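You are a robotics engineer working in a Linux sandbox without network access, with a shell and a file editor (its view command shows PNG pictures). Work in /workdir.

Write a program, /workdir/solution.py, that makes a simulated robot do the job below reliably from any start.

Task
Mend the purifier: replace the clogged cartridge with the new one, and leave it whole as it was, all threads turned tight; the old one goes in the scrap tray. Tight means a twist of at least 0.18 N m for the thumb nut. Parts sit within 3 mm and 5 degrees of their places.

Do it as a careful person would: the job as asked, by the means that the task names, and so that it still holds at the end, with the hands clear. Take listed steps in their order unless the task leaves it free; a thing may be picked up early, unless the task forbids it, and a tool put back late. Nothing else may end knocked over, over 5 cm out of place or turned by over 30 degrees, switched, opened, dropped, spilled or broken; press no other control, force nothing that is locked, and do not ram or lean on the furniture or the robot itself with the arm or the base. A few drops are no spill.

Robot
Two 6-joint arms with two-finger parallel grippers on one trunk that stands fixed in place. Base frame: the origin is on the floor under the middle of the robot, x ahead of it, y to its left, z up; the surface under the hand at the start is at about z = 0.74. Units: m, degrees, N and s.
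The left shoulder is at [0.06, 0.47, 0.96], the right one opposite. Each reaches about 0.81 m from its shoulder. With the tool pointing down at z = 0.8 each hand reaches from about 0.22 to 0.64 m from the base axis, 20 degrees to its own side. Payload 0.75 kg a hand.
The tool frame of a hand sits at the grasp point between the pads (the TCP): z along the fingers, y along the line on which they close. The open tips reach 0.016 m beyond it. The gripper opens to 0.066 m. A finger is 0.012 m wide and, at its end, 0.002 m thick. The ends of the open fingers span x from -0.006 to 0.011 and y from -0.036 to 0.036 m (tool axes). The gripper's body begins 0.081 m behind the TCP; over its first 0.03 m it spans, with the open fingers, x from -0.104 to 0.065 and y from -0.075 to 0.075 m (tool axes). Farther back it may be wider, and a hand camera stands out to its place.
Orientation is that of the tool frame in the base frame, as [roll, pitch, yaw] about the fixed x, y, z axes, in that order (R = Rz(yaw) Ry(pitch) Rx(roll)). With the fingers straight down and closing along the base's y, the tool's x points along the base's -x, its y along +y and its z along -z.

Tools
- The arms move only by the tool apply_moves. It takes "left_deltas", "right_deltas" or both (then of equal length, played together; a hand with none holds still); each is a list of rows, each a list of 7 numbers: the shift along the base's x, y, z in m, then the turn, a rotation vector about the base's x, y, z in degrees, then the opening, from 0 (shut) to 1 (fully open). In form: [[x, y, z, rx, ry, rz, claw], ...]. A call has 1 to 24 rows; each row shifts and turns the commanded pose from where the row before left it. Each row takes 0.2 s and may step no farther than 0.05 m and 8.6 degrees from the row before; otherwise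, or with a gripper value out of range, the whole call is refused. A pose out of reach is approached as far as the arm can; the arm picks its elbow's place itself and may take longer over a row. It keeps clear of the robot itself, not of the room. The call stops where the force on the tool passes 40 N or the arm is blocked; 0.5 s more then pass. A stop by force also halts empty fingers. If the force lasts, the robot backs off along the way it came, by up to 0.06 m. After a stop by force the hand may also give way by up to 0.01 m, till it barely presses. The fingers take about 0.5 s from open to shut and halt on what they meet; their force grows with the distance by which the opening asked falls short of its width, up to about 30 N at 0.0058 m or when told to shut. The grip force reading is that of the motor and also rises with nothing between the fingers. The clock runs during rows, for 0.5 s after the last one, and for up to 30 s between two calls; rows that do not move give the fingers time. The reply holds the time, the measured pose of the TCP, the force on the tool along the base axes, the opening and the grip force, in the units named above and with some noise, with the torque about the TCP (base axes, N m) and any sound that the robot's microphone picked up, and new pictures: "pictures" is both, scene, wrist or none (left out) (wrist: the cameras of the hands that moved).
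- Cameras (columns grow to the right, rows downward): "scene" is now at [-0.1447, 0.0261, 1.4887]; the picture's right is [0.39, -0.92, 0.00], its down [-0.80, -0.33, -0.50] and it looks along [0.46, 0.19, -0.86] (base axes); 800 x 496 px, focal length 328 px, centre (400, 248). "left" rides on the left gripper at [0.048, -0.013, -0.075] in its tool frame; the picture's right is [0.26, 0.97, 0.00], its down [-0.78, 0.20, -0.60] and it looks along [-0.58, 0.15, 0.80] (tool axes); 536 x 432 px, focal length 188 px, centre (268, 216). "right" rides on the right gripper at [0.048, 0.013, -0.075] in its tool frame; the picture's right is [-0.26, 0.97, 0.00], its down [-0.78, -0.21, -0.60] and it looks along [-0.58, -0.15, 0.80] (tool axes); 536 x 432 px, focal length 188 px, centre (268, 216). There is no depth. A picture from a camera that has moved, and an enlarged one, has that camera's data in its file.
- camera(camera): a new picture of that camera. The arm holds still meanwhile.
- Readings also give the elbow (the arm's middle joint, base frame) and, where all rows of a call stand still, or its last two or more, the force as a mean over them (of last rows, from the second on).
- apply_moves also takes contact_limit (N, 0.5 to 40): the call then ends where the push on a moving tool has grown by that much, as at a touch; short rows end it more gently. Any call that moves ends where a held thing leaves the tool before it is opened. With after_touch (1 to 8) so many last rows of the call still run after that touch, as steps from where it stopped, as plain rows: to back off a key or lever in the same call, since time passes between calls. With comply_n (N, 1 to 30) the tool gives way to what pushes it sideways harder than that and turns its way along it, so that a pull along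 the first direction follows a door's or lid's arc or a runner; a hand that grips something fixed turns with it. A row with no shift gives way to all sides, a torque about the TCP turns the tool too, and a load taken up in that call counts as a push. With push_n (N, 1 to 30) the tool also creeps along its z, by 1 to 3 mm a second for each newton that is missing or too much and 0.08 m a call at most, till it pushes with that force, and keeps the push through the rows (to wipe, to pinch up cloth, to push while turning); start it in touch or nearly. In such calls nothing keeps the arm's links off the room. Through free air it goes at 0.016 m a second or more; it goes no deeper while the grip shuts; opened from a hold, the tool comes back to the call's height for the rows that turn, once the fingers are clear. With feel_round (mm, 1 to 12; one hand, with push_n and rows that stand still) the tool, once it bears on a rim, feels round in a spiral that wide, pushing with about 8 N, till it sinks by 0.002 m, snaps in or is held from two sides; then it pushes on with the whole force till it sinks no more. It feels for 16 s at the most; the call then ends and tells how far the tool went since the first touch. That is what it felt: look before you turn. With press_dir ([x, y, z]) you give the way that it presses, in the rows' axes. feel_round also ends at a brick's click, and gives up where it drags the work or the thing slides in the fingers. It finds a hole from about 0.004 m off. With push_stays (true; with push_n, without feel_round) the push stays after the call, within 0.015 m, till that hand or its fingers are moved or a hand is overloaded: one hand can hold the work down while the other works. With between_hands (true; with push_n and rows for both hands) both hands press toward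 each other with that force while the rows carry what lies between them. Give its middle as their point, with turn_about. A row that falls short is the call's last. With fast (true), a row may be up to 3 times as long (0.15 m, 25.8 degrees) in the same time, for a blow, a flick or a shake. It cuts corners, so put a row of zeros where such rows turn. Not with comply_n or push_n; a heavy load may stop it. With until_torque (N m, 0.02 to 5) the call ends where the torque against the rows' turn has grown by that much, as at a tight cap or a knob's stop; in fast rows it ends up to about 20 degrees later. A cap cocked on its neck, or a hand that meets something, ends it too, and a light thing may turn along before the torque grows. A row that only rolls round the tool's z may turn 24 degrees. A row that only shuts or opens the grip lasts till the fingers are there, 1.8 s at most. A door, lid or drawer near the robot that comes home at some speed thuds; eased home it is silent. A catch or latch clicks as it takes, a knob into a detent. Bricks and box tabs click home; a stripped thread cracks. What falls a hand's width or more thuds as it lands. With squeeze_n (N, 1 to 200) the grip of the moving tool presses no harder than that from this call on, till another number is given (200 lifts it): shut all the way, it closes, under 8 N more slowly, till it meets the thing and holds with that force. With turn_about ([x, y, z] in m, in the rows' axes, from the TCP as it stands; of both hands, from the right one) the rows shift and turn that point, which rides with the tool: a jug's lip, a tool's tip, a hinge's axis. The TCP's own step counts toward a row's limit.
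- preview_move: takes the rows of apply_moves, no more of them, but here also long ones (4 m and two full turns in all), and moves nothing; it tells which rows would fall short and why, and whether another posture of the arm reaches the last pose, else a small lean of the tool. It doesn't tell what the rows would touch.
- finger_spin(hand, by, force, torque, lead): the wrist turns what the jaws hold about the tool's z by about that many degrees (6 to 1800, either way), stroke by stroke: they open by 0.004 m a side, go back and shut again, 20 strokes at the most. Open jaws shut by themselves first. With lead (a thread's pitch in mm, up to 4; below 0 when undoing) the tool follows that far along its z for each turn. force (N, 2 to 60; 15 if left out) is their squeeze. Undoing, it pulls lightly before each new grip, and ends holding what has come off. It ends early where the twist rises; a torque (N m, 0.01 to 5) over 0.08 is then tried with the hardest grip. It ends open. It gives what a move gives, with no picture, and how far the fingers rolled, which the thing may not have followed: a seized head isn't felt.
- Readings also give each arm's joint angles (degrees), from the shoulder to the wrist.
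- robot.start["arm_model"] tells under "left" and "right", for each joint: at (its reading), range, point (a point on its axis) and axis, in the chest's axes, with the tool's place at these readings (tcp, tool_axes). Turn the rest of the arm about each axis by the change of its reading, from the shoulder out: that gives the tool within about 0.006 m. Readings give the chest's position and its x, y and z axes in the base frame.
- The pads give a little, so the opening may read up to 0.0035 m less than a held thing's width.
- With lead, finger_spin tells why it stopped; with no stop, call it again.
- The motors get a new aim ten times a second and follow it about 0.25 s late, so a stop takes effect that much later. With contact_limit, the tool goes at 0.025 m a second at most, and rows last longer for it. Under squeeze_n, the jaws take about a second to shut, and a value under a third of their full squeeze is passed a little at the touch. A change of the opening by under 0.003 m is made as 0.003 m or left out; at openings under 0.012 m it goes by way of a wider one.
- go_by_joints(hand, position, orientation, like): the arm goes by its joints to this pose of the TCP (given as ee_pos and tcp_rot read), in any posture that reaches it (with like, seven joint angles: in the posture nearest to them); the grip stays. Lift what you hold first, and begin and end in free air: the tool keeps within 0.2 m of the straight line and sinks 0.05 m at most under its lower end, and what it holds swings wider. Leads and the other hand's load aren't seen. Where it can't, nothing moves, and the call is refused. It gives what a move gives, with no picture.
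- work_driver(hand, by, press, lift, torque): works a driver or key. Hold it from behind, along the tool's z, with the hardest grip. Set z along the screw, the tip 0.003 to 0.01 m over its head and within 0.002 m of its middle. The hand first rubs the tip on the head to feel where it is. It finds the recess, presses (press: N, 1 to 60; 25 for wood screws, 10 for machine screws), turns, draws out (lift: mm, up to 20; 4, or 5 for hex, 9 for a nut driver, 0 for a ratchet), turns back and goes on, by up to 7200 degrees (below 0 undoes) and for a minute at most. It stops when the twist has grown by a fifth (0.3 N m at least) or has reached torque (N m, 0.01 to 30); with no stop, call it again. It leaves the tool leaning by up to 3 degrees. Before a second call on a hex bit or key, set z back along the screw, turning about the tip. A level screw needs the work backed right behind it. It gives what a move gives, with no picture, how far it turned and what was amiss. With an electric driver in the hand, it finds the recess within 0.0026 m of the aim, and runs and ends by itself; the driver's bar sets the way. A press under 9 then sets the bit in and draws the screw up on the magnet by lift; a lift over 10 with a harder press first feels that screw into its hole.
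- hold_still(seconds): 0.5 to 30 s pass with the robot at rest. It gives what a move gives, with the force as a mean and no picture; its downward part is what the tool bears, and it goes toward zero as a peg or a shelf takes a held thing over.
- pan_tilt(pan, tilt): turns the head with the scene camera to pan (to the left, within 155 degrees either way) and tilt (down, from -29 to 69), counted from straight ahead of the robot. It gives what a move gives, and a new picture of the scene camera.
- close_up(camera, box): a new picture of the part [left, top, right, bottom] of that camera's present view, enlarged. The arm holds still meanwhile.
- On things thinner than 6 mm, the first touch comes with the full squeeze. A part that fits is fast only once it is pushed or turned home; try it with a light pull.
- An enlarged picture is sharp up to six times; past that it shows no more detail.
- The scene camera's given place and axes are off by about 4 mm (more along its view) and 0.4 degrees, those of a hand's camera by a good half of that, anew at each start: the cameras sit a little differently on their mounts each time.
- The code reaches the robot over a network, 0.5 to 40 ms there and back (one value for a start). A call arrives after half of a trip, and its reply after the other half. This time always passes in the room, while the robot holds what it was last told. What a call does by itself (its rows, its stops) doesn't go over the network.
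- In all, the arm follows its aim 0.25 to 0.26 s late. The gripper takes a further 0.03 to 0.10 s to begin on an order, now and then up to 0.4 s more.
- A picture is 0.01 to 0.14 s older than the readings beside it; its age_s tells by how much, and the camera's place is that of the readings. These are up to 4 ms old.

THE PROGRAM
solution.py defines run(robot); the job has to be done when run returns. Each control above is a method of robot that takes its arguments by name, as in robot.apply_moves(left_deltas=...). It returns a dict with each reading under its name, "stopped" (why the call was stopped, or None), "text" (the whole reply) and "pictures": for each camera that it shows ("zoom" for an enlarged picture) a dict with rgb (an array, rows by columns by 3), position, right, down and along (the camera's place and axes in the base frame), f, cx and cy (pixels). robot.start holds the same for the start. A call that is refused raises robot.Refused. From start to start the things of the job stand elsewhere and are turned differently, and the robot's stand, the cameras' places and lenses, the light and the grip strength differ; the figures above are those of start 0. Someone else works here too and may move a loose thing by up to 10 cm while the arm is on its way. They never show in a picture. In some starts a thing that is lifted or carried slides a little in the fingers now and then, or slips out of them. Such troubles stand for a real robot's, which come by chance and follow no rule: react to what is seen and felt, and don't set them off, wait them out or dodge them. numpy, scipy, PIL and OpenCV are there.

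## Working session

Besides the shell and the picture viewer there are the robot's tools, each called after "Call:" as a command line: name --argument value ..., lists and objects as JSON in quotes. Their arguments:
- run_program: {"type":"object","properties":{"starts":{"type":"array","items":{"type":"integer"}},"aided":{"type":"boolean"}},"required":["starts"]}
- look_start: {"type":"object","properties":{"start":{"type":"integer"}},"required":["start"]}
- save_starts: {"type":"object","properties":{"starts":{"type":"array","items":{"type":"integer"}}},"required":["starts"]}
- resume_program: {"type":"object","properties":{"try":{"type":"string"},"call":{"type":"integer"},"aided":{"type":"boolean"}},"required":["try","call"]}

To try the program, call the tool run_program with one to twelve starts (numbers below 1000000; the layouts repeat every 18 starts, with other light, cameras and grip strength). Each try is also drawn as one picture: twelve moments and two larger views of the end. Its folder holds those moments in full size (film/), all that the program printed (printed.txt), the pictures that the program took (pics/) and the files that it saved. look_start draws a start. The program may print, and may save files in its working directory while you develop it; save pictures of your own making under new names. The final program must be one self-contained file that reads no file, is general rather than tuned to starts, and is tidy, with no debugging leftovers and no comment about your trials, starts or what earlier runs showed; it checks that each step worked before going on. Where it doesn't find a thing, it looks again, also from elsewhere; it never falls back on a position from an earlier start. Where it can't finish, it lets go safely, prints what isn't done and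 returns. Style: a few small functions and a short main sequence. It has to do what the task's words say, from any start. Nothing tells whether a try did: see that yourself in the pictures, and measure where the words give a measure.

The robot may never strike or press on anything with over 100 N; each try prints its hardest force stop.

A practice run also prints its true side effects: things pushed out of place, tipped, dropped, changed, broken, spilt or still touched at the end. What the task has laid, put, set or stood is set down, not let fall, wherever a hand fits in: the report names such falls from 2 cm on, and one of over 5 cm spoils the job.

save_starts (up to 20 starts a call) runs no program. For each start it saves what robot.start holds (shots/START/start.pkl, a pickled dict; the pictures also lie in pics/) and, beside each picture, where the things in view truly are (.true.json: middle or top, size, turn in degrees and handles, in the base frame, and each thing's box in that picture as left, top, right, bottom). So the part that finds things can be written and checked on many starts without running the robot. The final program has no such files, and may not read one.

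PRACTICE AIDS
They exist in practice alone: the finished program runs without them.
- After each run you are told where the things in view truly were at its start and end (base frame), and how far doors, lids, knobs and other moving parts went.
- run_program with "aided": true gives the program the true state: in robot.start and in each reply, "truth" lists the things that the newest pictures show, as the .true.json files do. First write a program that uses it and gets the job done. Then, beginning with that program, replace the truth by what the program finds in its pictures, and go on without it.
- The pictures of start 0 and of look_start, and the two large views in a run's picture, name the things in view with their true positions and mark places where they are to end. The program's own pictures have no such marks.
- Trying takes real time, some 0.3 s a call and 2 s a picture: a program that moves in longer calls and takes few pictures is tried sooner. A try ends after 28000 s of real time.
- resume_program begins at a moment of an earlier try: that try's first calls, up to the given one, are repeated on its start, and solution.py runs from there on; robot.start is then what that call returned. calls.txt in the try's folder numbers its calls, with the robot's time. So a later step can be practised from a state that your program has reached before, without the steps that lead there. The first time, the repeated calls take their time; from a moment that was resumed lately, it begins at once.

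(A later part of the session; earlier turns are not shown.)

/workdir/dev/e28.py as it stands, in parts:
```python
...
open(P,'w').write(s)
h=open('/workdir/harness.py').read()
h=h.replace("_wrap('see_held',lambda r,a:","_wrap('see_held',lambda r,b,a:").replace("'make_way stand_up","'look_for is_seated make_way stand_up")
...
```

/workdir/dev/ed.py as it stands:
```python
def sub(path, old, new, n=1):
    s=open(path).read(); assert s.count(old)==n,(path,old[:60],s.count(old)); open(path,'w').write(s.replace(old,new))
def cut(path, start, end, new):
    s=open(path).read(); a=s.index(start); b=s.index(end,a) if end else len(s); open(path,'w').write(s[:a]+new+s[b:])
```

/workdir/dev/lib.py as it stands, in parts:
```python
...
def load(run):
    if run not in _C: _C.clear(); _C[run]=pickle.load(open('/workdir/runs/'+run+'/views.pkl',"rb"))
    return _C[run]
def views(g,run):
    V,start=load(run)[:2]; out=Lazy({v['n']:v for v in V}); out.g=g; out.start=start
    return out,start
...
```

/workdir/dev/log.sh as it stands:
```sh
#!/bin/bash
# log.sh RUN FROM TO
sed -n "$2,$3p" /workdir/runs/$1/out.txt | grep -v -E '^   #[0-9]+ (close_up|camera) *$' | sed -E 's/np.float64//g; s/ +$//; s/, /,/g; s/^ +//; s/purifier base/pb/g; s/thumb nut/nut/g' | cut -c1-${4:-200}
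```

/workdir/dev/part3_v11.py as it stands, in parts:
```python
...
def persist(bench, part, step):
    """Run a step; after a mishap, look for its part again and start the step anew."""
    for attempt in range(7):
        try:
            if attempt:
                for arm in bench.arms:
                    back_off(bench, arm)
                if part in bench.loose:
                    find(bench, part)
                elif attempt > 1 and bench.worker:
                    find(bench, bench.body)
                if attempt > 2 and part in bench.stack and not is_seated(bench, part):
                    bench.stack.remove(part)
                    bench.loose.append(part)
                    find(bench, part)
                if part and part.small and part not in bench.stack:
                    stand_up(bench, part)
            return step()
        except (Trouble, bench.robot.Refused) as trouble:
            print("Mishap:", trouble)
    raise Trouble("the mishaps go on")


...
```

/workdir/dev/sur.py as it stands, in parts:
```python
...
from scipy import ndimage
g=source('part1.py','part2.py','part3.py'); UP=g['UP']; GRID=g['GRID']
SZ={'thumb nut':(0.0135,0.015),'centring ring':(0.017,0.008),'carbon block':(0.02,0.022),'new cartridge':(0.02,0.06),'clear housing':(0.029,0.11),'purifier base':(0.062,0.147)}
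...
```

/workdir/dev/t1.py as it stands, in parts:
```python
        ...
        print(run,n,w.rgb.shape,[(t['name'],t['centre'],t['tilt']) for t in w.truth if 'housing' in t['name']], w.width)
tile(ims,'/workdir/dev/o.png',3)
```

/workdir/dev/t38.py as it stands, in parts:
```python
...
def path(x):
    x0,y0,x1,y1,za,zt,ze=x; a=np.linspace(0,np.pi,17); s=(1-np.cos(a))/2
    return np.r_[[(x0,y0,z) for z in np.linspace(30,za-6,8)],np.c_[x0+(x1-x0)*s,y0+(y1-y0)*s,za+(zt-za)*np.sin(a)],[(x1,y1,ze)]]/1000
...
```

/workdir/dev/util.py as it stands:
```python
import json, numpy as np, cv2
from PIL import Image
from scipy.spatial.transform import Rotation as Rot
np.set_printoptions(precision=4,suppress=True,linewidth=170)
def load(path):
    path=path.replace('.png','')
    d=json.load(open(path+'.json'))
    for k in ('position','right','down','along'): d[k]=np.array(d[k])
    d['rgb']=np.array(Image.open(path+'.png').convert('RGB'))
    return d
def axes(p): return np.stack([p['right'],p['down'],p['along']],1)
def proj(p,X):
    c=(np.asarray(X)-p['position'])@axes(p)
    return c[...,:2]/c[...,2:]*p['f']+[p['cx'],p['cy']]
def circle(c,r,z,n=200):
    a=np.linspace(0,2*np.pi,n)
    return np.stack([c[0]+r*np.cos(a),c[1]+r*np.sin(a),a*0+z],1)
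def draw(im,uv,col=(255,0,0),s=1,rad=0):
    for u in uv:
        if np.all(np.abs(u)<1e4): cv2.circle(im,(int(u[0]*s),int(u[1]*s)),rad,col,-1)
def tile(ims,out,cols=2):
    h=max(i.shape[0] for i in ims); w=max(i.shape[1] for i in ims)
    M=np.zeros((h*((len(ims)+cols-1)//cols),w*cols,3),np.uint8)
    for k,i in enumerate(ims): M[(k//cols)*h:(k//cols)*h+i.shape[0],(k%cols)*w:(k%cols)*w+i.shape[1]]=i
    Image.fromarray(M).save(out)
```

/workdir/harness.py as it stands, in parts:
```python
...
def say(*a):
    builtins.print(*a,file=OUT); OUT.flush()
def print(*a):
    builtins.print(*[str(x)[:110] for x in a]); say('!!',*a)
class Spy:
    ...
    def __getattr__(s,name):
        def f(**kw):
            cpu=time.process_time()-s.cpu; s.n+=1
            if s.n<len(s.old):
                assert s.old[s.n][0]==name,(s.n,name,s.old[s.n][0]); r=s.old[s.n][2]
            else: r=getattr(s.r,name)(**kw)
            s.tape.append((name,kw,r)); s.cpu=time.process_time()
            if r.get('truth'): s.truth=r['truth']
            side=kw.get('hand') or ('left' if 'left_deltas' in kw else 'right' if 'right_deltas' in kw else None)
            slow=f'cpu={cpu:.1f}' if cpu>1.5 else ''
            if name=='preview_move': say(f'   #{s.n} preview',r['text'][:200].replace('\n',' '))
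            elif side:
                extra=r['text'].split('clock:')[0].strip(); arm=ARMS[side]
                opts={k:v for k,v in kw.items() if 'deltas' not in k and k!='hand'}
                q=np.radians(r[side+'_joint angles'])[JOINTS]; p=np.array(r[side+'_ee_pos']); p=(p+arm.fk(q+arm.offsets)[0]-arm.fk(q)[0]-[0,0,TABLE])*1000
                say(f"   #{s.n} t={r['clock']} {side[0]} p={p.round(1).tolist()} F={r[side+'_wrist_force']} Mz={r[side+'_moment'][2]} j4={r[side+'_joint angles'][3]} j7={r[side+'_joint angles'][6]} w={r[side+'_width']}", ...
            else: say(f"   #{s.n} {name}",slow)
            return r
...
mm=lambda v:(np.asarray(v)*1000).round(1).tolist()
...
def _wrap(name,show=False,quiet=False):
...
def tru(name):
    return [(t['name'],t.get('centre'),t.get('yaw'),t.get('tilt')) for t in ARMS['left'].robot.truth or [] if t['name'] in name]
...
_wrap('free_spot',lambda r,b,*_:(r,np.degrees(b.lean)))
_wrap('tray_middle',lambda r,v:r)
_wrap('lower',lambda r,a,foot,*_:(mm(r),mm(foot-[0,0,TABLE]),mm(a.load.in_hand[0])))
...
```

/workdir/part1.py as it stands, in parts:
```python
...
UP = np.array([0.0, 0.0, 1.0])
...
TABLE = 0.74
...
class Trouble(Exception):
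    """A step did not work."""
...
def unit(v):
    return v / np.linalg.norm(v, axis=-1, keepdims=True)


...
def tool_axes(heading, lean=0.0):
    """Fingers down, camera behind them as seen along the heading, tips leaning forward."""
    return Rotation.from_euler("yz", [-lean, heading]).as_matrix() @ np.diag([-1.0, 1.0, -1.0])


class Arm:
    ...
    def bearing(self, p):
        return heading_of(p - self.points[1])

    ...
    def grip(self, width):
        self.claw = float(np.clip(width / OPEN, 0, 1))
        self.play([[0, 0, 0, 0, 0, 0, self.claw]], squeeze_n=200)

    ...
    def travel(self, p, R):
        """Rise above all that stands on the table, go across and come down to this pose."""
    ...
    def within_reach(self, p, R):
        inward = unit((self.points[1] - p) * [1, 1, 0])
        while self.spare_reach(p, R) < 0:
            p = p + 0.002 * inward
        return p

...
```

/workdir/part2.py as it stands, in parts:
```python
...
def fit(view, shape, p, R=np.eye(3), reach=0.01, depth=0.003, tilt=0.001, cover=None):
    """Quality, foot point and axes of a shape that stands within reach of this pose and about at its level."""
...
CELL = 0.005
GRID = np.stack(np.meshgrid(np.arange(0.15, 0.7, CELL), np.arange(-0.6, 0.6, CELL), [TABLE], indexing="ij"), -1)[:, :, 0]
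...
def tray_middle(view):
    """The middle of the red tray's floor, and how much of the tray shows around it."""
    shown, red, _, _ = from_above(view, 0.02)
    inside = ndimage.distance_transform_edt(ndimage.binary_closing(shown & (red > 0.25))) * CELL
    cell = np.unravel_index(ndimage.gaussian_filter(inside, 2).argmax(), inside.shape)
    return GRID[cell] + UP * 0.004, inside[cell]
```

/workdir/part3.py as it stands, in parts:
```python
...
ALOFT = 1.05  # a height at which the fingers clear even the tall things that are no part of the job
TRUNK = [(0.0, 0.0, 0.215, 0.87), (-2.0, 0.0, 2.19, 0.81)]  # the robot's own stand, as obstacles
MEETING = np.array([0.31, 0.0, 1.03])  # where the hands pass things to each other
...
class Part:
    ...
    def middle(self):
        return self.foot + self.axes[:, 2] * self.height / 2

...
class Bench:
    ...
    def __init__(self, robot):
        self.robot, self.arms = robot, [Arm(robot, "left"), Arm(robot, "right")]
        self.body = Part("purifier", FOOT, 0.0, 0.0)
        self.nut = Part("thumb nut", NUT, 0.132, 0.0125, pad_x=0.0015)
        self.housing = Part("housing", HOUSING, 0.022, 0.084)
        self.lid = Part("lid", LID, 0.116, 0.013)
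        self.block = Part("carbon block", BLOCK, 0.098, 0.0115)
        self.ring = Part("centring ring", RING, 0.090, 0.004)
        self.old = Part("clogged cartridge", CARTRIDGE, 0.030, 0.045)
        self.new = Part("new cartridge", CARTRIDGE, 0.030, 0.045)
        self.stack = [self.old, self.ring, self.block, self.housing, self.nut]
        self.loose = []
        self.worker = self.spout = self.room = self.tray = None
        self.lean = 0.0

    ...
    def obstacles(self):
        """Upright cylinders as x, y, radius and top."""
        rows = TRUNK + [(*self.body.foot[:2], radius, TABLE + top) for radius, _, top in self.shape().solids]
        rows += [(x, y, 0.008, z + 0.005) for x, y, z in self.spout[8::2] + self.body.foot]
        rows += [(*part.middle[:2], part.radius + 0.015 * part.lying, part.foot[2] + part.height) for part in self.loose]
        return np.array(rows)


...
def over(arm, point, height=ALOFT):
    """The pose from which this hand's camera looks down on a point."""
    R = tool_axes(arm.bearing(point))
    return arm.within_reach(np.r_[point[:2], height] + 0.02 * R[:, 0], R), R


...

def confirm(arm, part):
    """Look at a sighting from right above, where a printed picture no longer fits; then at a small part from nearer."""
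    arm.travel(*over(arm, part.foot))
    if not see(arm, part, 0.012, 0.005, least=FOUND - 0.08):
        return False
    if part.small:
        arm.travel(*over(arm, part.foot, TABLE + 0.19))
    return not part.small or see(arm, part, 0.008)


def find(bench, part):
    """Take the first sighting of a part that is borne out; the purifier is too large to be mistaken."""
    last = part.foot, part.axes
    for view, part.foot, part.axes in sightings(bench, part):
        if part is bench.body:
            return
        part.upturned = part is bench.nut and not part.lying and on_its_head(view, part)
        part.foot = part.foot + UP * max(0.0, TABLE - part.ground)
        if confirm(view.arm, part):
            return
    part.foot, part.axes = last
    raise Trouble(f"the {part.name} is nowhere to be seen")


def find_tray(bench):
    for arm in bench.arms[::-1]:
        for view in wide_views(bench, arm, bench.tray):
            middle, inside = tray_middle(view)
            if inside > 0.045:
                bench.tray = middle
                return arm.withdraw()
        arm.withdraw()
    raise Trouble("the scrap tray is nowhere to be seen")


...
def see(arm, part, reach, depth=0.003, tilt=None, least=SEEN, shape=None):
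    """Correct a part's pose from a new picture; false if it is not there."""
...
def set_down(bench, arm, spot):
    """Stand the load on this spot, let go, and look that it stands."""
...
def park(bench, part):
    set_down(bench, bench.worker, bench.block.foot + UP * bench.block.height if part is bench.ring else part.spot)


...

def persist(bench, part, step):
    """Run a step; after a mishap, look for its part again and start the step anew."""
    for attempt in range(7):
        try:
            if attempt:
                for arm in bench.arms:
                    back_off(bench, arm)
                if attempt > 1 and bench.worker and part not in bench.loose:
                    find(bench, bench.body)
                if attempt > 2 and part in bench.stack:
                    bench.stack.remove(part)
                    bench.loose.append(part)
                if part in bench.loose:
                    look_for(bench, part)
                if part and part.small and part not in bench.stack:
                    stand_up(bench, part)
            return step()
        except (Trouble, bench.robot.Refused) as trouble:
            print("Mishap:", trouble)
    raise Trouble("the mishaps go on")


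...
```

```bash
cd /workdir && tail -5 runs/033_start31/printed.txt | cut -c1-300; ls -la runs/033_start31/ runs/033_start35 | grep -E "pkl|txt"; python - <<'E'
import re,glob,numpy as np
rows=[]
for f in sorted(glob.glob('/workdir/runs/033*/out.txt')):
    L=open(f).read().split('\n')
    for i,l in enumerate(L):
        if l.startswith('> confirm'): a=i
        if l.startswith('< confirm'):
            fits=[re.match(r'\s+fit@(\d+) q=([\d.]+) moved=(\[.*?\])',x) for x in L[a:i]]; fits=[(int(m[1]),float(m[2]),eval(m[3])) for m in fits if m]
            r=eval(l[10:].replace('np.float64','').replace('np.True_','True').replace('np.False_','False'))
            d=min([np.linalg.norm((np.array(t[1])*1000-r[3])[:2]) for t in r[7] if not(t[0]=='centring ring' and t[3]==0 and abs(t[1][2]-0.766)<0.001 and False)] or [999])
            real=d<(40 if 'cartr' in r[1] else 20) or r[1]=='new cartridge'
            rows.append((real,bool(r[0]),r[1],f.split('/')[-2],r[4],r[5],fits,r[3]))
for name in ('thumb nut','centring ring','carbon block','new cartridge'):
    for lying in (False,True):
        R=[r for r in rows if r[0] and r[2]==name and r[4]==lying]
        if R: print(name,'lying' if lying else 'standing',len(R),'high',sorted(r[6][0][1] for r in R),'\n    low',sorted(r[6][1][1] for r in R if len(r[6])>1), '\n    low moved',np.abs([r[6][1][2] for r in R if len(r[6])>1] or [[0]]).max(0))
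print()
for r in rows:
    if not r[0] and len(r[6])>1 or r[0] and (not r[1] or r[6][-1][1]<0.55): print(r)
E
```

```text
-rw-r--r--   1 agent agent     20908 Jan  1  1970 calls.txt
-rw-r--r--   1 agent agent    269058 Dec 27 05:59 out.txt
-rw-r--r--   1 agent agent         0 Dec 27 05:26 printed.txt
-rw-r--r--   1 agent agent 144310945 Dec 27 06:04 views.pkl
-rw-r--r--   1 agent agent     21925 Jan  1  1970 calls.txt
-rw-r--r--   1 agent agent    306045 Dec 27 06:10 out.txt
-rw-r--r--   1 agent agent         0 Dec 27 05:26 printed.txt
-rw-r--r--   1 agent agent 405020765 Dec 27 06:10 views.pkl
thumb nut standing 47 high [0.48, 0.48, 0.49, 0.56, 0.58, 0.64, 0.65, 0.65, 0.65, 0.65, 0.66, 0.66, 0.67, 0.67, 0.67, 0.67, 0.67, 0.67, 0.67, 0.68, 0.68, 0.68, 0.68, 0.68, 0.68, 0.68, 0.69, 0.69, 0.69, 0.69, 0.69, 0.7, 0.7, 0.7, 0.7, 0.7, 0.71, 0.71, 0.71, 0.72, 0.72, 0.73, 0.73, 0.73, 0.74, 0.74, 0.75] 
    low [0.48, 0.49, 0.52, 0.54, 0.54, 0.56, 0.56, 0.57, 0.58, 0.58, 0.58, 0.58, 0.59, 0.6, 0.6, 0.6, 0.6, 0.6, 0.61, 0.61, 0.61, 0.61, 0.61, 0.61, 0.61, 0.61, 0.61, 0.61, 0.62, 0.62, 0.62, 0.63, 0.63, 0.63, 0.64, 0.64, 0.65, 0.65, 0.65, 0.65, 0.65, 0.65, 0.65, 0.66] 
    low moved [1.4 2.2 3.6]
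thumb nut lying 4 high [0.48, 0.62, 0.63, 0.68] 
    low [0.52, 0.56, 0.64] 
    low moved [1.  0.9 2. ]
centring ring standing 5 high [0.89, 0.92, 0.93, 0.95, 0.95] 
    low [0.9, 0.92, 0.92, 0.92, 0.92] 
    low moved [0.4 1.1 0.7]
carbon block standing 6 high [0.86, 0.87, 0.87, 0.87, 0.88, 0.89] 
    low [0.88, 0.88, 0.89, 0.89, 0.9, 0.9] 
    low moved [0.8 1.2 1.8]
carbon block lying 6 high [0.82, 0.85, 0.85, 0.89, 0.93, 0.96] 
    low [0.8, 0.85, 0.85, 0.87, 0.89, 0.95] 
    low moved [0.4 1.1 3. ]
new cartridge standing 6 high [0.74, 0.75, 0.76, 0.78, 0.78, 0.81] 
    low [] 
    low moved [0]
new cartridge lying 2 high [0.65, 0.74] 
    low [] 
    low moved [0]

(False, True, 'centring ring', '033_start21', False, False, [(292, 0.52, [-1.5, 0.6, 6.5]), (294, 0.47, [-0.9, 1.2, 0.1])], [494.6, -378.3, 773.3])
(np.True_, False, 'thumb nut', '033_start21', True, False, [(787, 0.48, [-0.9, 3.5, -2.8])], [397.1, 0.2, 753.5])
(np.True_, True, 'thumb nut', '033_start23', False, True, [(830, 0.69, [0.6, -0.6, -5.6]), (832, 0.54, [0.4, -0.6, 1.8])], [328.9, 381.2, 731.7])
(np.True_, True, 'thumb nut', '033_start23', False, True, [(880, 0.67, [0.9, 0.2, -4.9]), (882, 0.52, [0.1, -0.9, 1.2])], [552.8, 311.5, 731.9])
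(False, True, 'thumb nut', '033_start26', False, True, [(154, 0.57, [-2.7, 11.4, 3.2]), (157, 0.51, [6.0, 7.1, -0.1])], [494.0, -132.7, 747.8])
(np.True_, True, 'thumb nut', '033_start26', False, True, [(603, 0.64, [0.6, 0.1, -4.7]), (605, 0.54, [-0.0, 1.0, 1.8])], [551.5, 329.9, 734.0])
(np.True_, True, 'thumb nut', '033_start26', True, False, [(857, 0.62, [1.1, 0.2, -2.4]), (859, 0.52, [-0.5, 0.7, 1.7])], [554.7, 308.4, 752.8])
(False, True, 'thumb nut', '033_start28', True, False, [(89, 0.65, [-1.9, -13.7, -0.1]), (92, 0.55, [-1.9, -1.0, -0.9])], [584.9, 162.6, 753.5])
(False, True, 'centring ring', '033_start28', True, False, [(197, 0.54, [-9.9, -5.0, -0.5]), (200, 0.78, [0.8, 14.1, -3.2])], [578.0, 209.2, 753.4])
(np.True_, False, 'thumb nut', '033_start28', False, False, [(522, 0.49, [0.9, 3.0, 1.4])], [359.7, 220.0, 741.9])
(np.True_, True, 'thumb nut', '033_start28', False, False, [(561, 0.58, [0.3, -0.1, -3.0]), (564, 0.48, [-0.2, 2.1, -1.0])], [364.0, 228.0, 736.0])
(np.True_, False, 'thumb nut', '033_start28', False, False, [(681, 0.48, [0.3, 2.2, 2.5])], [360.3, 220.8, 740.5])
(np.True_, True, 'thumb nut', '033_start28', False, False, [(720, 0.56, [0.0, 1.3, -2.5]), (723, 0.49, [1.0, 2.2, -1.5])], [364.4, 228.2, 736.0])
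(np.True_, False, 'thumb nut', '033_start28', False, False, [(846, 0.48, [0.1, 4.0, 3.5])], [359.5, 219.3, 743.0])
(False, True, 'thumb nut', '033_start29', True, False, [(791, 0.74, [2.1, -1.4, 1.7]), (794, 0.71, [2.3, 8.2, -1.1])], [381.3, 321.9, 754.1])
(False, True, 'thumb nut', '033_start29', True, False, [(860, 0.79, [2.6, -6.5, 3.6]), (863, 0.78, [-2.1, -4.2, 3.6])], [380.7, 303.6, 760.9])
(False, True, 'thumb nut', '033_start29', False, True, [(966, 0.57, [-0.2, -12.0, -6.4]), (969, 0.61, [-1.6, -1.5, -1.8])], [493.5, -90.5, 735.7])
(False, True, 'thumb nut', '033_start29', True, False, [(989, 0.6, [2.9, -12.6, -0.8]), (992, 0.82, [-6.2, 0.6, 2.3])], [374.6, 317.8, 758.4])
(False, True, 'thumb nut', '033_start29', True, False, [(1030, 0.59, [-0.2, 9.1, -2.9]), (1033, 0.51, [4.0, 5.3, -1.9])], [459.5, -17.6, 748.7])
(False, True, 'thumb nut', '033_start29', False, True, [(1116, 0.64, [-3.6, 9.5, 3.3]), (1119, 0.6, [6.2, 7.2, -0.8])], [496.9, -107.9, 750.5])
(False, True, 'centring ring', '033_start31', False, False, [(321, 0.71, [-1.1, -5.3, -2.1]), (324, 0.68, [4.8, -6.2, -1.5])], [529.8, -111.2, 743.6])
(False, True, 'thumb nut', '033_start35', False, True, [(790, 0.63, [7.8, -9.0, 2.9]), (793, 0.64, [5.0, 7.9, 0.1])], [551.3, -31.3, 746.2])
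```

```bash
cd /workdir && python -c "
import pickle
try: pickle.load(open('runs/033_start31/views.pkl','rb')); print('pickle whole')
except Exception as e: print('pickle cut:',repr(e))"; tail -3 runs/033_start31/out.txt | cut -c1-160; tail -2 runs/033_start31/calls.txt
for s in 24 26 29; do echo "=== $s"; n=$(grep -n "^!! Mishap: the .* arm was stopped" runs/033_start$s/out.txt | head -1 | cut -d: -f1); dev/log.sh 033_start$s $((n-32)) $((n)) 190; done
```

```text
pickle cut: EOFError('Ran out of input')
> back_off  right
   #951 t=882.7 r p=[280.4, -221.0, 319.4] F=[0.5, 2.2, 1.0] Mz=0.03 j4=93.4 j7=46.2 w=0.0659 {'position': [0.28258338814093403, -0.2087177012862802, 1.06602685
   #952 t=884.6 r p=[277.3, -340.0, 324.3] F=[2.7, 2.7, 2.0] Mz=0.0 j4=110.1 j7=31.1 w=0.0659     
951 882.7 s go_by_joints
952 884.6 s apply_moves
=== 24
fit@782 q=0.35 moved=[-2.3,-2.4,-4.4] at=[306.2,-526.1,9.1] axis=[862.0,506.9,0.2]
fit@782 q=0.37 moved=[-0.3,-5.1,-2.0] at=[311.0,-531.6,11.5] axis=[516.6,856.2,0.3]
fit@782 q=0.32 moved=[-1.1,-5.1,-0.5] at=[313.9,-532.6,13.0] axis=[183.8,983.0,-0.0]
fit@782 q=0.35 moved=[3.2,6.9,1.9] at=[322.0,-519.6,15.4] axis=[-562.2,827.0,-0.6]
fit@782 q=0.33 moved=[0.3,5.1,0.2] at=[321.7,-518.7,13.7] axis=[-691.3,722.5,-0.0]
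fit@782 q=0.31 moved=[5.3,-3.1,-0.5] at=[327.8,-523.1,13.0] axis=[-986.2,165.4,-0.1]
fit@782 q=0.33 moved=[-0.3,-7.3,-2.6] at=[321.2,-523.6,10.9] axis=[-833.2,-553.0,-0.3]
fit@782 q=0.35 moved=[-0.7,-5.3,-0.9] at=[318.0,-518.8,12.6] axis=[-335.6,-942.0,-0.6]
fit@782 q=0.36 moved=[3.1,-6.3,-1.6] at=[318.1,-518.8,11.9] axis=[-134.7,-990.9,-0.3]
fit@782 q=0.35 moved=[-3.3,1.2,-0.5] at=[307.9,-512.3,13.0] axis=[695.5,-718.5,0.3]
fit@782 q=0.36 moved=[-4.0,0.1,-1.5] at=[304.5,-516.2,12.0] axis=[944.1,-329.8,0.1]
> confirm right nut
#786 t=854.5 r p=[300.3,-550.2,313.5] F=[1.1,-1.6,-0.7] Mz=-0.02 j4=112.6 j7=0.3 w=0.0434 {'position': [0.2902481658156091,-0.5548484332700906,1.057604082174093],'like': [-18.1,-20.4,0.0,112
#787 t=856.0 r p=[295.5,-518.2,312.7] F=[2.9,-1.1,1.4] Mz=0.04 j4=114.7 j7=-0.5 w=0.0434
fit@788 q=0.67 moved=[0.3,0.0,-4.5] at=[317.1,-520.6,-4.5] axis=[-0.4,0.2,1000.0]
#789 t=858.0 r p=[296.0,-516.5,188.4] F=[0.0,0.0,1.6] Mz=0.0 j4=133.4 j7=0.4 w=0.0434
fit@790 q=0.61 moved=[0.4,-1.0,1.2] at=[317.5,-521.6,-3.3] axis=[-0.3,0.1,1000.0]
< confirm (np.True_,'nut','right',[317.5,-521.6,736.7],np.False_,np.False_,[(0.67),(0.61)],[('nut',[0.306,-0.525,0.747],-97.0,0)])
< find (array([ 0.3175,-0.5216, 0.7367]),array([-0.0003, 0.0001, 1.    ]),np.False_,[('nut',[0.306,-0.525,0.747],-97.0,0)])
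> pick  right nut
#791 t=858.8 r p=[295.9,-516.4,188.3] F=[-0.9,-0.3,0.6] Mz=0.0 j4=133.4 j7=0.4 w=0.0434 {'squeeze_n': 200}
#792 t=859.5 r p=[295.9,-516.1,188.6] F=[1.4,0.1,-0.7] Mz=-0.01 j4=133.4 j7=0.2 w=0.0434 {'position': [0.2888764407778477,-0.5219222454837841,0.9327011022562147],'like': [-10.8,-15.8,0.0,133
#793 t=860.9 r p=[319.2,-521.9,183.2] F=[-2.0,0.5,0.6] Mz=0.02 j4=129.9 j7=-0.1 w=0.0434
#794 t=862.4 r p=[320.0,-522.0,120.1] F=[0.1,0.9,1.9] Mz=-0.02 j4=136.1 j7=0.0 w=0.0434
fit@795 q=0.53 moved=[0.1,-0.2,-0.4] at=[317.7,-521.8,-3.7] axis=[-0.5,-0.1,1000.0]
#796 t=864.0 r p=[320.9,-522.2,49.5] F=[0.1,0.5,2.5] Mz=0.04 j4=139.0 j7=0.1 w=0.0434
fit@797 q=0.54 moved=[0.4,-0.2,1.1] at=[318.1,-522.0,-2.6] axis=[-0.7,-0.2,1000.0]
#798 t=865.4 r p=[323.0,-522.8,47.6] F=[-1.3,0.6,2.4] Mz=-0.03 j4=139.3 j7=-0.5 w=0.0434  stopped in row 4 (right hand): the force on the tool passed its limit at 50 N  [('stops so far','1,t
!! Mishap: the right arm was stopped: stopped in row 4 (right hand): the force on the tool passed its limit at 50 N (the readings are from after the stop); the commanded pose is now the meas
=== 26
fit@1476 q=0.35 moved=[-14.6,3.7,-0.3] at=[328.8,351.7,16.7] axis=[-856.6,515.9,-0.5]
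> confirm left centring ring
#1478 t=1804.7 l p=[321.4,357.1,309.4] F=[-1.8,1.1,-1.5] Mz=-0.02 j4=107.5 j7=-0.5 w=0.0504     cpu=1.7
fit@1479 q=0.89 moved=[0.3,-0.1,-0.1] at=[338.7,349.1,1.0] axis=[0.1,-0.2,1000.0]
#1480 t=1807.2 l p=[319.3,358.3,190.0] F=[0.7,0.1,1.7] Mz=0.01 j4=125.6 j7=-0.3 w=0.0504
fit@1481 q=0.92 moved=[0.4,1.1,-0.1] at=[339.1,350.2,0.9] axis=[-0.4,-0.1,1000.0]
< confirm (np.True_,'centring ring','left',[339.1,350.2,740.9],np.False_,False,[(0.89),(0.92)],[('centring ring',[0.417,0.097,0.766],-24.0,0),('centring ring',[0.326,0.352,0.744],-17.0,0)])
< find (array([0.3391,0.3502,0.7409]),array([-0.0004,-0.0001, 1.    ]),False,[('centring ring',[0.417,0.097,0.766],-24.0,0),('centring ring',[0.326,0.352,0.744],-17.0,0)])
> pick  left centring ring
#1482 t=1808.4 l p=[319.1,358.4,189.7] F=[0.7,0.2,1.1] Mz=-0.01 j4=125.7 j7=-0.3 w=0.0504 {'squeeze_n': 200}
#1483 t=1809.3 l p=[319.0,358.4,189.5] F=[1.4,-0.6,-2.4] Mz=0.02 j4=125.7 j7=-0.5 w=0.0504 {'position': [0.31160555146885127,0.36604636097968213,0.9349290628284389],'like': [24.3,-8.2,0.0,12
#1484 t=1813.5 l p=[345.3,357.1,182.9] F=[-1.6,0.2,-0.9] Mz=-0.01 j4=114.9 j7=46.1 w=0.0504
#1485 t=1815.2 l p=[344.5,357.4,117.3] F=[-1.0,-1.0,1.8] Mz=-0.05 j4=119.4 j7=39.9 w=0.0504
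fit@1486 q=0.94 moved=[0.9,-0.2,1.4] at=[340.0,350.0,2.3] axis=[-0.9,-0.1,1000.0]
#1487 t=1817.2 l p=[345.2,354.4,50.9] F=[0.5,-0.5,1.3] Mz=-0.11 j4=120.5 j7=33.8 w=0.0504
fit@1488 q=0.94 moved=[0.2,0.3,-0.4] at=[340.2,350.3,1.9] axis=[-1.3,0.0,1000.0]
#1489 t=1819.0 l p=[344.7,356.1,35.3] F=[-2.8,0.1,0.9] Mz=-0.09 j4=120.5 j7=32.5 w=0.0504
#1490 t=1820.5 l p=[345.9,356.3,23.3] F=[-1.5,0.1,1.1] Mz=-0.07 j4=120.1 j7=31.4 w=0.0504
#1491 t=1821.6 l p=[345.5,356.6,19.2] F=[-0.3,1.0,1.7] Mz=-0.07 j4=120.4 j7=30.3 w=0.0504
> take  left centring ring
#1492 t=1822.7 l p=[345.2,356.8,18.8] F=[1.2,-0.2,2.3] Mz=-0.1 j4=120.4 j7=30.1 w=0.032 {'squeeze_n': 200}
< take ([-2.1,0.0,18.6],[533.0,-2.9,-846.1])
#1493 t=1824.4 l p=[346.6,356.7,48.5] F=[2.9,-0.7,-3.3] Mz=0.09 j4=120.5 j7=33.0 w=0.032
> lay  left
#1494 t=1826.5 l p=[345.7,357.4,184.6] F=[0.7,-0.1,-3.1] Mz=0.04 j4=115.2 j7=45.7 w=0.032
#1495 t=1827.4 l p=[346.2,357.4,184.7] F=[2.0,0.0,-1.4] Mz=-0.02 j4=115.1 j7=45.7 w=0.032 {'position': [0.33327518995384353,0.36109418587348574,0.9301130840050278],'like': [5.5,6.8,0.0,115.2
#1496 t=1831.7 l p=[333.8,340.6,186.5] F=[2.6,-2.9,-0.7] Mz=0.06 j4=127.4 j7=125.5 w=0.032
#1497 t=1833.9 l p=[335.0,344.0,56.7] F=[2.6,-1.0,-0.8] Mz=-0.05 j4=131.8 j7=148.2 w=0.032  stopped in row 6 (left hand): the force on the tool passed its limit at 40 N  [('stops so far','1,
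!! Mishap: the left arm was stopped: stopped in row 6 (left hand): the force on the tool passed its limit at 40 N (the readings are from after the stop); the commanded pose is now the measur
=== 29
fit@857 q=0.63 moved=[-17.9,-26.0,1.9] at=[380.8,307.5,15.4] axis=[-601.7,798.7,-0.2]
fit@857 q=0.78 moved=[-21.3,-21.9,0.2] at=[380.2,314.4,13.7] axis=[-894.3,447.5,0.2]
fit@857 q=0.64 moved=[-8.6,-23.0,-1.4] at=[393.9,317.0,12.1] axis=[-976.1,217.2,-0.0]
fit@857 q=0.58 moved=[-10.7,-14.4,-2.7] at=[390.8,329.3,10.8] axis=[-969.4,-245.5,-0.0]
fit@857 q=0.56 moved=[-2.2,-21.7,0.4] at=[396.6,324.8,13.9] axis=[-332.7,-943.0,0.0]
fit@857 q=0.58 moved=[-16.6,-16.9,-1.0] at=[378.4,330.6,12.5] axis=[205.6,-978.6,0.2]
fit@857 q=0.60 moved=[-15.1,-16.5,-1.2] at=[376.1,330.0,12.3] axis=[365.1,-931.0,-0.1]
fit@857 q=0.73 moved=[-20.3,-20.9,-5.3] at=[368.2,322.9,8.2] axis=[921.4,-388.6,-0.2]
> confirm right nut
#859 t=888.2 r p=[254.9,4.4,308.9] F=[-2.3,-8.1,-3.2] Mz=0.01 j4=38.7 j7=1.1 w=0.066     cpu=1.8
fit@860 q=0.79 moved=[2.6,-6.5,3.6] at=[382.8,307.9,17.3] axis=[-926.9,375.4,0.3]
#861 t=889.0 r p=[254.9,4.3,310.0] F=[1.8,3.0,1.8] Mz=0.02 j4=38.4 j7=1.1 w=0.066 {'position': [0.25559268599777335,-0.00449074708525371,1.0585333402250783],'like': [67.1,36.0,0.0,38.7,0.2,1
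#862 t=890.9 r p=[275.6,53.2,189.1] F=[-4.8,-8.6,-1.3] Mz=-0.01 j4=36.6 j7=1.2 w=0.066
fit@863 q=0.78 moved=[-2.1,-4.2,3.6] at=[380.7,303.6,20.9] axis=[-925.5,378.7,0.9]
< confirm (np.True_,'nut','right',[380.7,303.6,760.9],np.True_,False,[(0.79),(0.78)],[('nut',[0.416,0.268,0.757],151.0,180)])
< find (array([0.3807,0.3036,0.7609]),array([-0.9255, 0.3787, 0.0009]),False,[('nut',[0.416,0.268,0.757],151.0,180)])
> stand_up  nut
> make_way  nut
> free_spot  left nut
< free_spot (array([0.5 ,0.26,0.74]),(0.0))
> pick  left nut
#864 t=893.6 r p=[275.9,53.2,189.2] F=[1.6,3.9,0.8] Mz=-0.01 j4=36.6 j7=1.2 w=0.066 {'position': [0.2775872317451542,0.04626418091386619,0.9396588267212654],'like': [67.1,49.8,0.0,36.6,0.2,9
#865 t=897.1 r p=[278.8,-342.0,324.8] F=[3.9,2.2,0.3] Mz=0.0 j4=110.3 j7=31.4 w=0.066
#866 t=897.9 l p=[278.6,340.9,323.9] F=[1.4,-0.9,0.3] Mz=0.02 j4=110.1 j7=28.1 w=0.043 {'squeeze_n': 200}
#867 t=898.6 l p=[278.4,341.2,324.6] F=[2.1,-1.6,-0.6] Mz=-0.02 j4=110.1 j7=28.2 w=0.043 {'position': [0.28396800779570125,0.33958410460418004,1.0702551023528],'like': [32.6,-20.1,0.0,110.1,
#868 t=900.9 l p=[366.3,307.0,185.2] F=[-0.7,-0.6,1.8] Mz=0.03 j4=131.0 j7=9.5 w=0.043
#869 t=902.4 l p=[366.9,308.1,132.1] F=[-0.3,0.1,2.1] Mz=0.01 j4=135.5 j7=11.6 w=0.043
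fit@870 q=0.38 moved=[-8.7,-4.9,0.4] at=[372.0,298.8,21.4] axis=[-910.3,414.0,0.9]
#871 t=904.2 l p=[370.2,291.0,86.9] F=[0.5,-2.3,6.0] Mz=0.0 j4=127.3 j7=2.9 w=0.0432  stopped in row 5 (left hand): the force on the tool passed its limit at 40 N  [('stops so far','1,the ha
!! Mishap: the left arm was stopped: stopped in row 5 (left hand): the force on the tool passed its limit at 40 N (the readings are from after the stop); the commanded pose is now the measur
```

```bash
cd /workdir/dev && cat > v33.py <<'E'
from lib import *
ims=[]
for run,ns in (('033_start24',(788,790,795,797)),('033_start26',(1479,1481,1486,1488)),('033_start29',None)):
    V=load(run)[0]
    if ns is None:
        wide=[v['n'] for v in V if v['pic']['f']<260 and 740<v['n']<800]; ns=(wide[0],791,794,870); print(wide)
    for v in V:
        if v['n'] in ns:
            im=cv2.resize(v['pic']['rgb'],(402,324)); cv2.putText(im,f"{run[-2:]} {v['n']}",(5,20),0,0.6,(255,255,0),2); ims.append(im)
            if run.endswith('29'): print(v['n'],[(t['name'],t['centre'],t['tilt']) for t in v['truth'] if t['name'] in('thumb nut','new cartridge')])
tile(ims,'/workdir/dev/o.png',4)
E
python v33.py; cd ..; grep -E "^< confirm \((np.)?True_?, 'new cart" -B3 runs/033*/out.txt | grep fit@ | cut -c1-110; grep -n "^!!" runs/033_start29/out.txt | cut -c1-90 | sed -n 5,7p
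```

```text
[744, 754, 761, 768, 775, 784]
744 [('new cartridge', [0.372, 0.293, 0.78], 0), ('thumb nut', [0.416, 0.268, 0.757], 180)]
791 [('new cartridge', [0.372, 0.293, 0.78], 0), ('thumb nut', [0.416, 0.268, 0.757], 180)]
794 [('new cartridge', [0.372, 0.293, 0.78], 0), ('thumb nut', [0.416, 0.268, 0.757], 180)]
870 [('new cartridge', [0.372, 0.293, 0.78], 0), ('thumb nut', [0.416, 0.268, 0.757], 180)]
runs/033_start21/out.txt-      fit@77 q=0.76 moved=[0.5, 1.5, 1.0] at=[323.0, 218.5, 12.8] axis=[-2.2, -0.1, 1
runs/033_start23/out.txt-      fit@84 q=0.74 moved=[-0.4, 1.9, 0.1] at=[459.9, 323.5, 11.2] axis=[-2.2, -0.5, 
runs/033_start24/out.txt-      fit@78 q=0.65 moved=[-0.2, 0.7, -1.0] at=[477.1, 161.8, 20.1] axis=[760.6, 649.
runs/033_start26/out.txt-      fit@84 q=0.74 moved=[0.6, -0.5, 1.5] at=[413.1, 326.9, 21.6] axis=[88.3, 996.1,
runs/033_start28/out.txt-      fit@77 q=0.75 moved=[1.8, 0.7, 0.8] at=[386.8, 313.2, 12.7] axis=[-1.6, 0.2, 10
runs/033_start29/out.txt-      fit@77 q=0.78 moved=[1.6, 2.4, 1.2] at=[399.8, 282.0, 12.2] axis=[-1.8, -0.1, 1
runs/033_start31/out.txt-      fit@80 q=0.78 moved=[0.1, -1.5, -0.4] at=[395.9, 233.5, 12.3] axis=[-0.6, 1.7, 
runs/033_start35/out.txt-      fit@80 q=0.81 moved=[-0.6, 1.1, -0.3] at=[402.5, 272.1, 12.1] axis=[-1.7, -0.5,
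1753:!! Mishap: the thumb nut slipped out of the fingers
1975:!! Mishap: the thumb nut is not where it was
2166:!! Mishap: the left arm was stopped: stopped in row 5 (left hand): the force on the t
```

View /workdir/dev/o.png

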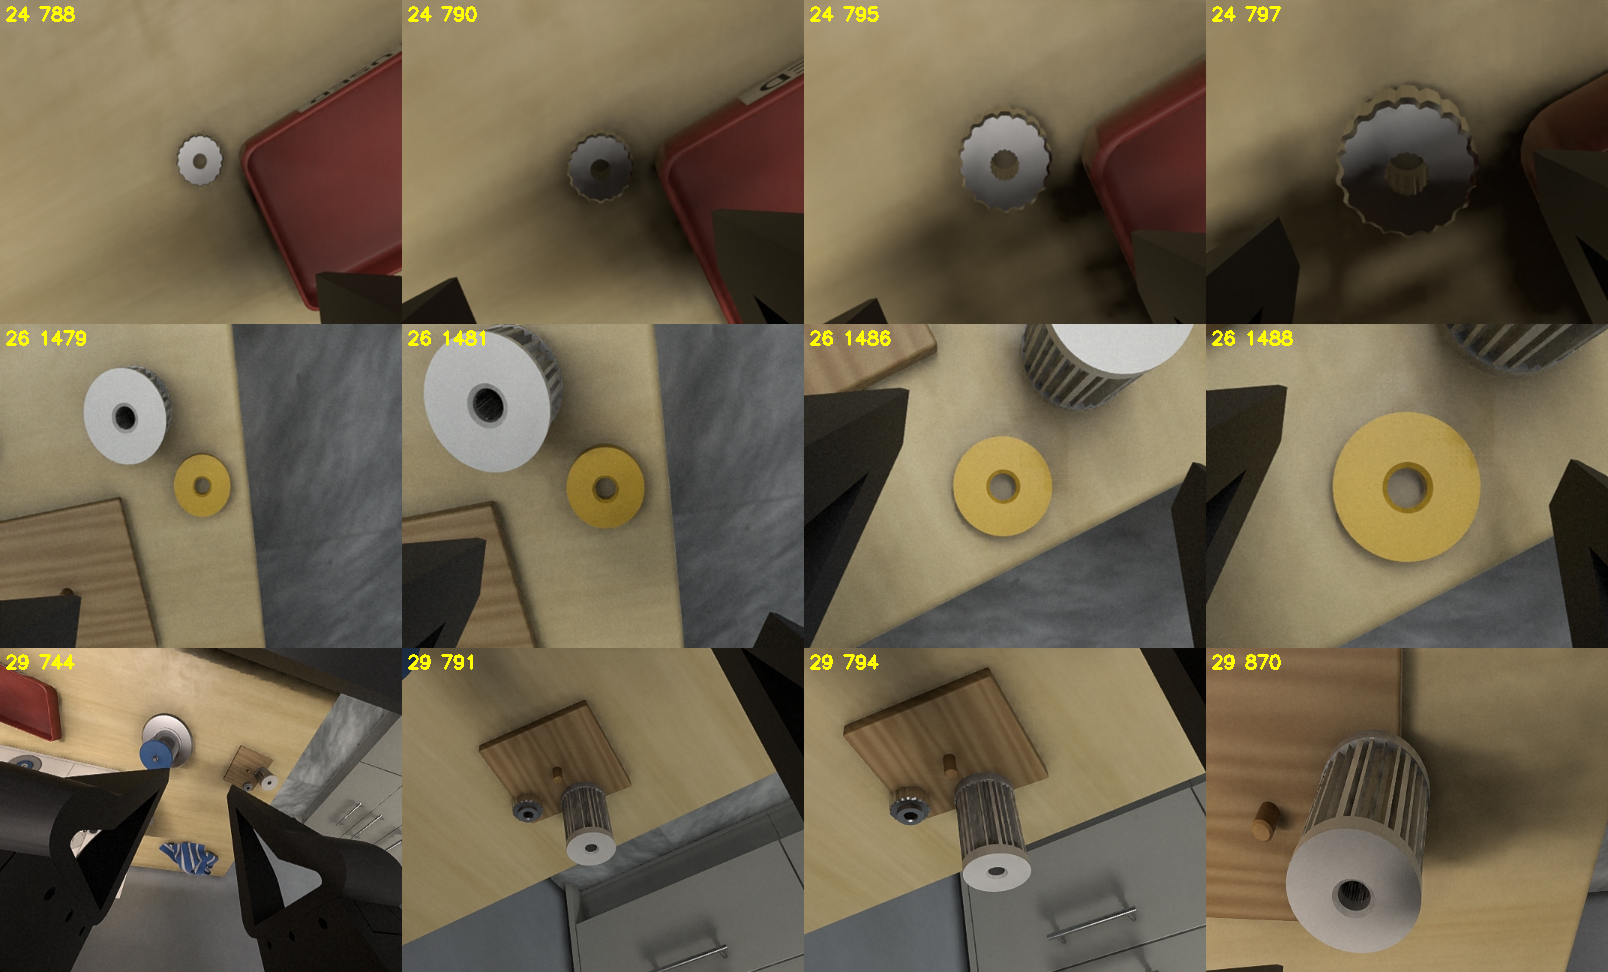

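```bash
cd /workdir && python - <<'E'
import re,glob,numpy as np
# high-look moves of real parts
mv=[]
for f in sorted(glob.glob('/workdir/runs/033*/out.txt')):
    L=open(f).read().split('\n')
    for i,l in enumerate(L):
        if l.startswith('> confirm'): a=i
        if l.startswith('< confirm'):
            fits=[re.match(r'\s+fit@(\d+) q=([\d.]+) moved=(\[.*?\])',x) for x in L[a:i]]; fits=[(int(m[1]),float(m[2]),eval(m[3])) for m in fits if m]
            r=eval(l[10:].replace('np.float64','').replace('np.True_','True').replace('np.False_','False'))
            d=min([np.linalg.norm((np.array(t[1])*1000-r[3])[:2]) for t in r[7]] or [999])
            if d<20: mv.append(round(np.hypot(*fits[0][2][:2]),1))
print(sorted(mv)[-10:],len(mv))
# qualities of housing / lid / cartridge finds in earlier runs
for f in sorted(glob.glob('/workdir/runs/0[23]*/out.txt')):
    L=open(f).read().split('\n'); a=None
    for i,l in enumerate(L):
        if l.startswith('> find ') and any(k in l for k in ('hous','lid','clogged')): a=i
        if l.startswith('< find') and a:
            fits=[re.match(r'\s+fit@(\d+) q=([\d.]+) moved=(\[.*?\]) at=(\[.*?\])',x) for x in L[a:i]]; fits=[m for m in fits if m]
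            n=fits[-1][1]; b=max((m for m in fits if m[1]==n),key=lambda m:float(m[2]))
            p=[x for x in L[a:i] if ' p=[' in x][-1]
            print(f.split('/')[-2],L[a][7:].strip(),b[2],b[4],re.search(r'p=\[.*?\]',p)[0]); a=None
        elif l.startswith('!!'): a=None
E
python - <<'E'
import json,glob
j=json.load(open(sorted(glob.glob('/workdir/shots/0/pics/*scene*.true.json'))[0])); T=j if isinstance(j,list) else j.get('things',j)
print([(t['name'],t.get('size')) for t in T if 'tray' in t['name'] or 'board' in t['name']])
E
```

```text
[np.float64(1.7), np.float64(1.9), np.float64(1.9), np.float64(1.9), np.float64(2.2), np.float64(2.8), np.float64(2.9), np.float64(3.1), np.float64(3.6), np.float64(4.0)] 74
029_start21 housing 0.73 [261.0, 150.7, -1.4] p=[248.6, 168.0, 313.3]
029_start27 housing 0.75 [320.3, -282.0, -1.5] p=[302.0, -292.2, 315.0]
029_start28 housing 0.76 [320.9, 130.9, -1.0] p=[306.4, 148.2, 311.4]
030_start32 lid 0.93 [267.0, 339.7, 0.8] p=[300.8, 323.8, 313.7]
033_start21 clogged cartridge 0.47 [494.6, -378.3, 33.3] p=[478.2, -383.4, 191.8]
033_start28 clogged cartridge 0.78 [578.0, 209.2, 13.4] p=[408.0, -26.3, 187.0]
033_start31 clogged cartridge 0.68 [529.8, -111.2, 3.6] p=[413.7, 32.4, 188.2]
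[('parts board', [0.1, 0.1, 0.024]), ('scrap tray', [0.14, 0.11, 0.03])]
```

```bash
cd /workdir && python - <<'E'
import sys; sys.path.insert(0,'dev')
from ed import *
P='part3.py'
cut(P,'def confirm(arm, part):','def find(bench, part):','''def confirm(arm, part):
    """Whether a sighting stays put when seen from right above, and a small part from nearer too; a print does not."""
    for height, stray, least in SECOND_LOOKS[:1 + part.small]:
        before = part.middle
        arm.travel(*over(arm, part.foot, height))
        if not see(arm, part, 0.011, 0.004, least=least) or np.linalg.norm((part.middle - before)[:2]) > stray:
            return False
    return True


''')
sub(P,'TRUNK = [(0.0,','SECOND_LOOKS = [(ALOFT, 0.007, 0.53), (TABLE + 0.19, 0.0035, 0.47)]  # height, most stray, least share of the outline\nTRUNK = [(0.0,')
sub('part2.py','''    """The middle of the red tray's floor, and how much of the tray shows around it."""''','''    """The middle of the red tray's floor, how much of the tray shows around it, and points along its rim."""''')
sub('part2.py','''    return GRID[cell] + UP * 0.004, inside[cell]
''','''    rim = GRID[(inside == CELL) & (np.linalg.norm(GRID - GRID[cell], axis=-1) < 0.1)]
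    return GRID[cell] + UP * 0.004, inside[cell], rim[::2] + UP * 0.03
''')
sub(P,'''            middle, inside = tray_middle(view)
            if inside > 0.045:
                bench.tray = middle
''','''            middle, inside, rim = tray_middle(view)
            if inside > 0.045:
                bench.tray, bench.rim = middle, rim
''')
sub(P,'''        middle, inside = tray_middle(view)
        if inside > 0.04:''','''        middle, inside, _ = tray_middle(view)
        if inside > 0.04:''')
sub(P,'''        self.loose = []
''','''        self.loose, self.rim = [], []
''')
sub(P,'''        rows += [(*part.middle[:2], part.radius''','''        rows += [(x, y, 0.003, z) for x, y, z in self.rim]
        rows += [(*part.middle[:2], part.radius''')
sub(P,'''def persist(bench, part, step):''','''def recheck(bench, part):
    """Find again what may have been shoved: the purifier, or the tall things that could hide a small stray part."""
    if part not in bench.loose:
        return find(bench, bench.body)
    for other in (bench.new, bench.housing):
        if part.small and other in bench.loose:
            with suppress(Trouble):
                find(bench, other)


def persist(bench, part, step):''')
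sub(P,'''                if attempt > 1 and bench.worker and part not in bench.loose:
                    find(bench, bench.body)
''','''                if attempt > 1 and bench.worker:
                    recheck(bench, part)
''')
sub('harness.py',"_wrap('tray_middle',lambda r,v:r)","_wrap('tray_middle',lambda r,v:(r[0],r[1],len(r[2])))")
sub('harness.py',"s.tape.append((name,kw,r));","s.tape.append((name,kw,{k:v for k,v in r.items() if k!='pictures'}));")
E
cat > dev/exp_re.py <<'E'


def print(*a): say('!!',*a)
_wrap('confirm',lambda r,a,p:(r,p.name,a.side,mm(p.foot),p.lying,p.upturned,[round(f['out'][0],2) for f in FITS[-2:]],[t for t in tru(('thumb nut','carbon block','centring ring','new cartridge')) if t[0]==p.name]))
_wrap('recheck')
def steps(bench):
    rng=np.random.default_rng(int(abs(bench.robot.start['left_ee_pos'][0])*1e4)); done=set()
    def absent(part):
        keep=part.foot
        part.foot=np.array([0.36,-0.2,TABLE]); say('ABSENT',part.name)
        try: find(bench,part); say('FALSE FIND',part.name,part.foot)
        except Trouble as t: say('none:',t)
        part.foot,part.axes,part.upturned=keep,np.eye(3),False
    def test(k):
        def deliver(bench,part):
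            arm=bench.worker
            if k in done:
                say('RECOVERED',k); return park(bench,part)
            done.add(k)
            if k=='stale':
                park(bench,part); other=bench.housing if bench.housing in bench.loose else bench.new
                other.foot=np.r_[part.foot[:2]+0.01,other.foot[2]]; raise Trouble('stale on purpose')
            if k.startswith('tray') and arm.side=='right':
                rim=bench.rim[np.argsort(bench.rim@([1,0.0,0] if k=='tray1' else [0.7,-0.7,0]))[:7 if k=='tray1' else 1]].mean(0)
                spot=np.r_[(rim+0.024*unit((rim-bench.tray)*[1,1,0]))[:2],TABLE]
                set_down(bench,arm,spot); raise Trouble('beside the tray on purpose')
            s=rng.uniform(0.45,1.0); spot=bench.body.foot+s*(part.spot-bench.body.foot); spot[0]=max(spot[0],0.33)
            R=tool_axes(arm.bearing(spot)+rng.uniform(-1.5,1.5),rng.uniform(-0.3,0.3))
            arm.travel(arm.within_reach(spot+UP*0.17,R),R)
            part,arm.load=arm.load,None; arm.grip(0.04); arm.load=part
            arm.grip(0)
        return deliver
    return [("look", None, partial(survey, bench)),
            ("absent", None, partial(absent, bench.nut)),
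            ("ready", bench.new, partial(make_ready, bench, bench.new)),
            ("room", None, partial(book_spots, bench)),
            ("nut",bench.nut,partial(carry,bench,bench.nut,park)),
            ("housing",bench.housing,partial(carry,bench,bench.housing,park)),
            *[(k,bench.nut,partial(carry,bench,bench.nut,test(k))) for k in ('stale','tray1','tray2')]]
E
cat part1.py part2.py part3.py > solution.py && python dev/undefined.py; cat part1.py part2.py part3.py harness.py dev/exp_re.py > solution.py; python -c "import ast;ast.parse(open('/workdir/solution.py').read())"
```

```text
unused set() lines 1565 long []
```

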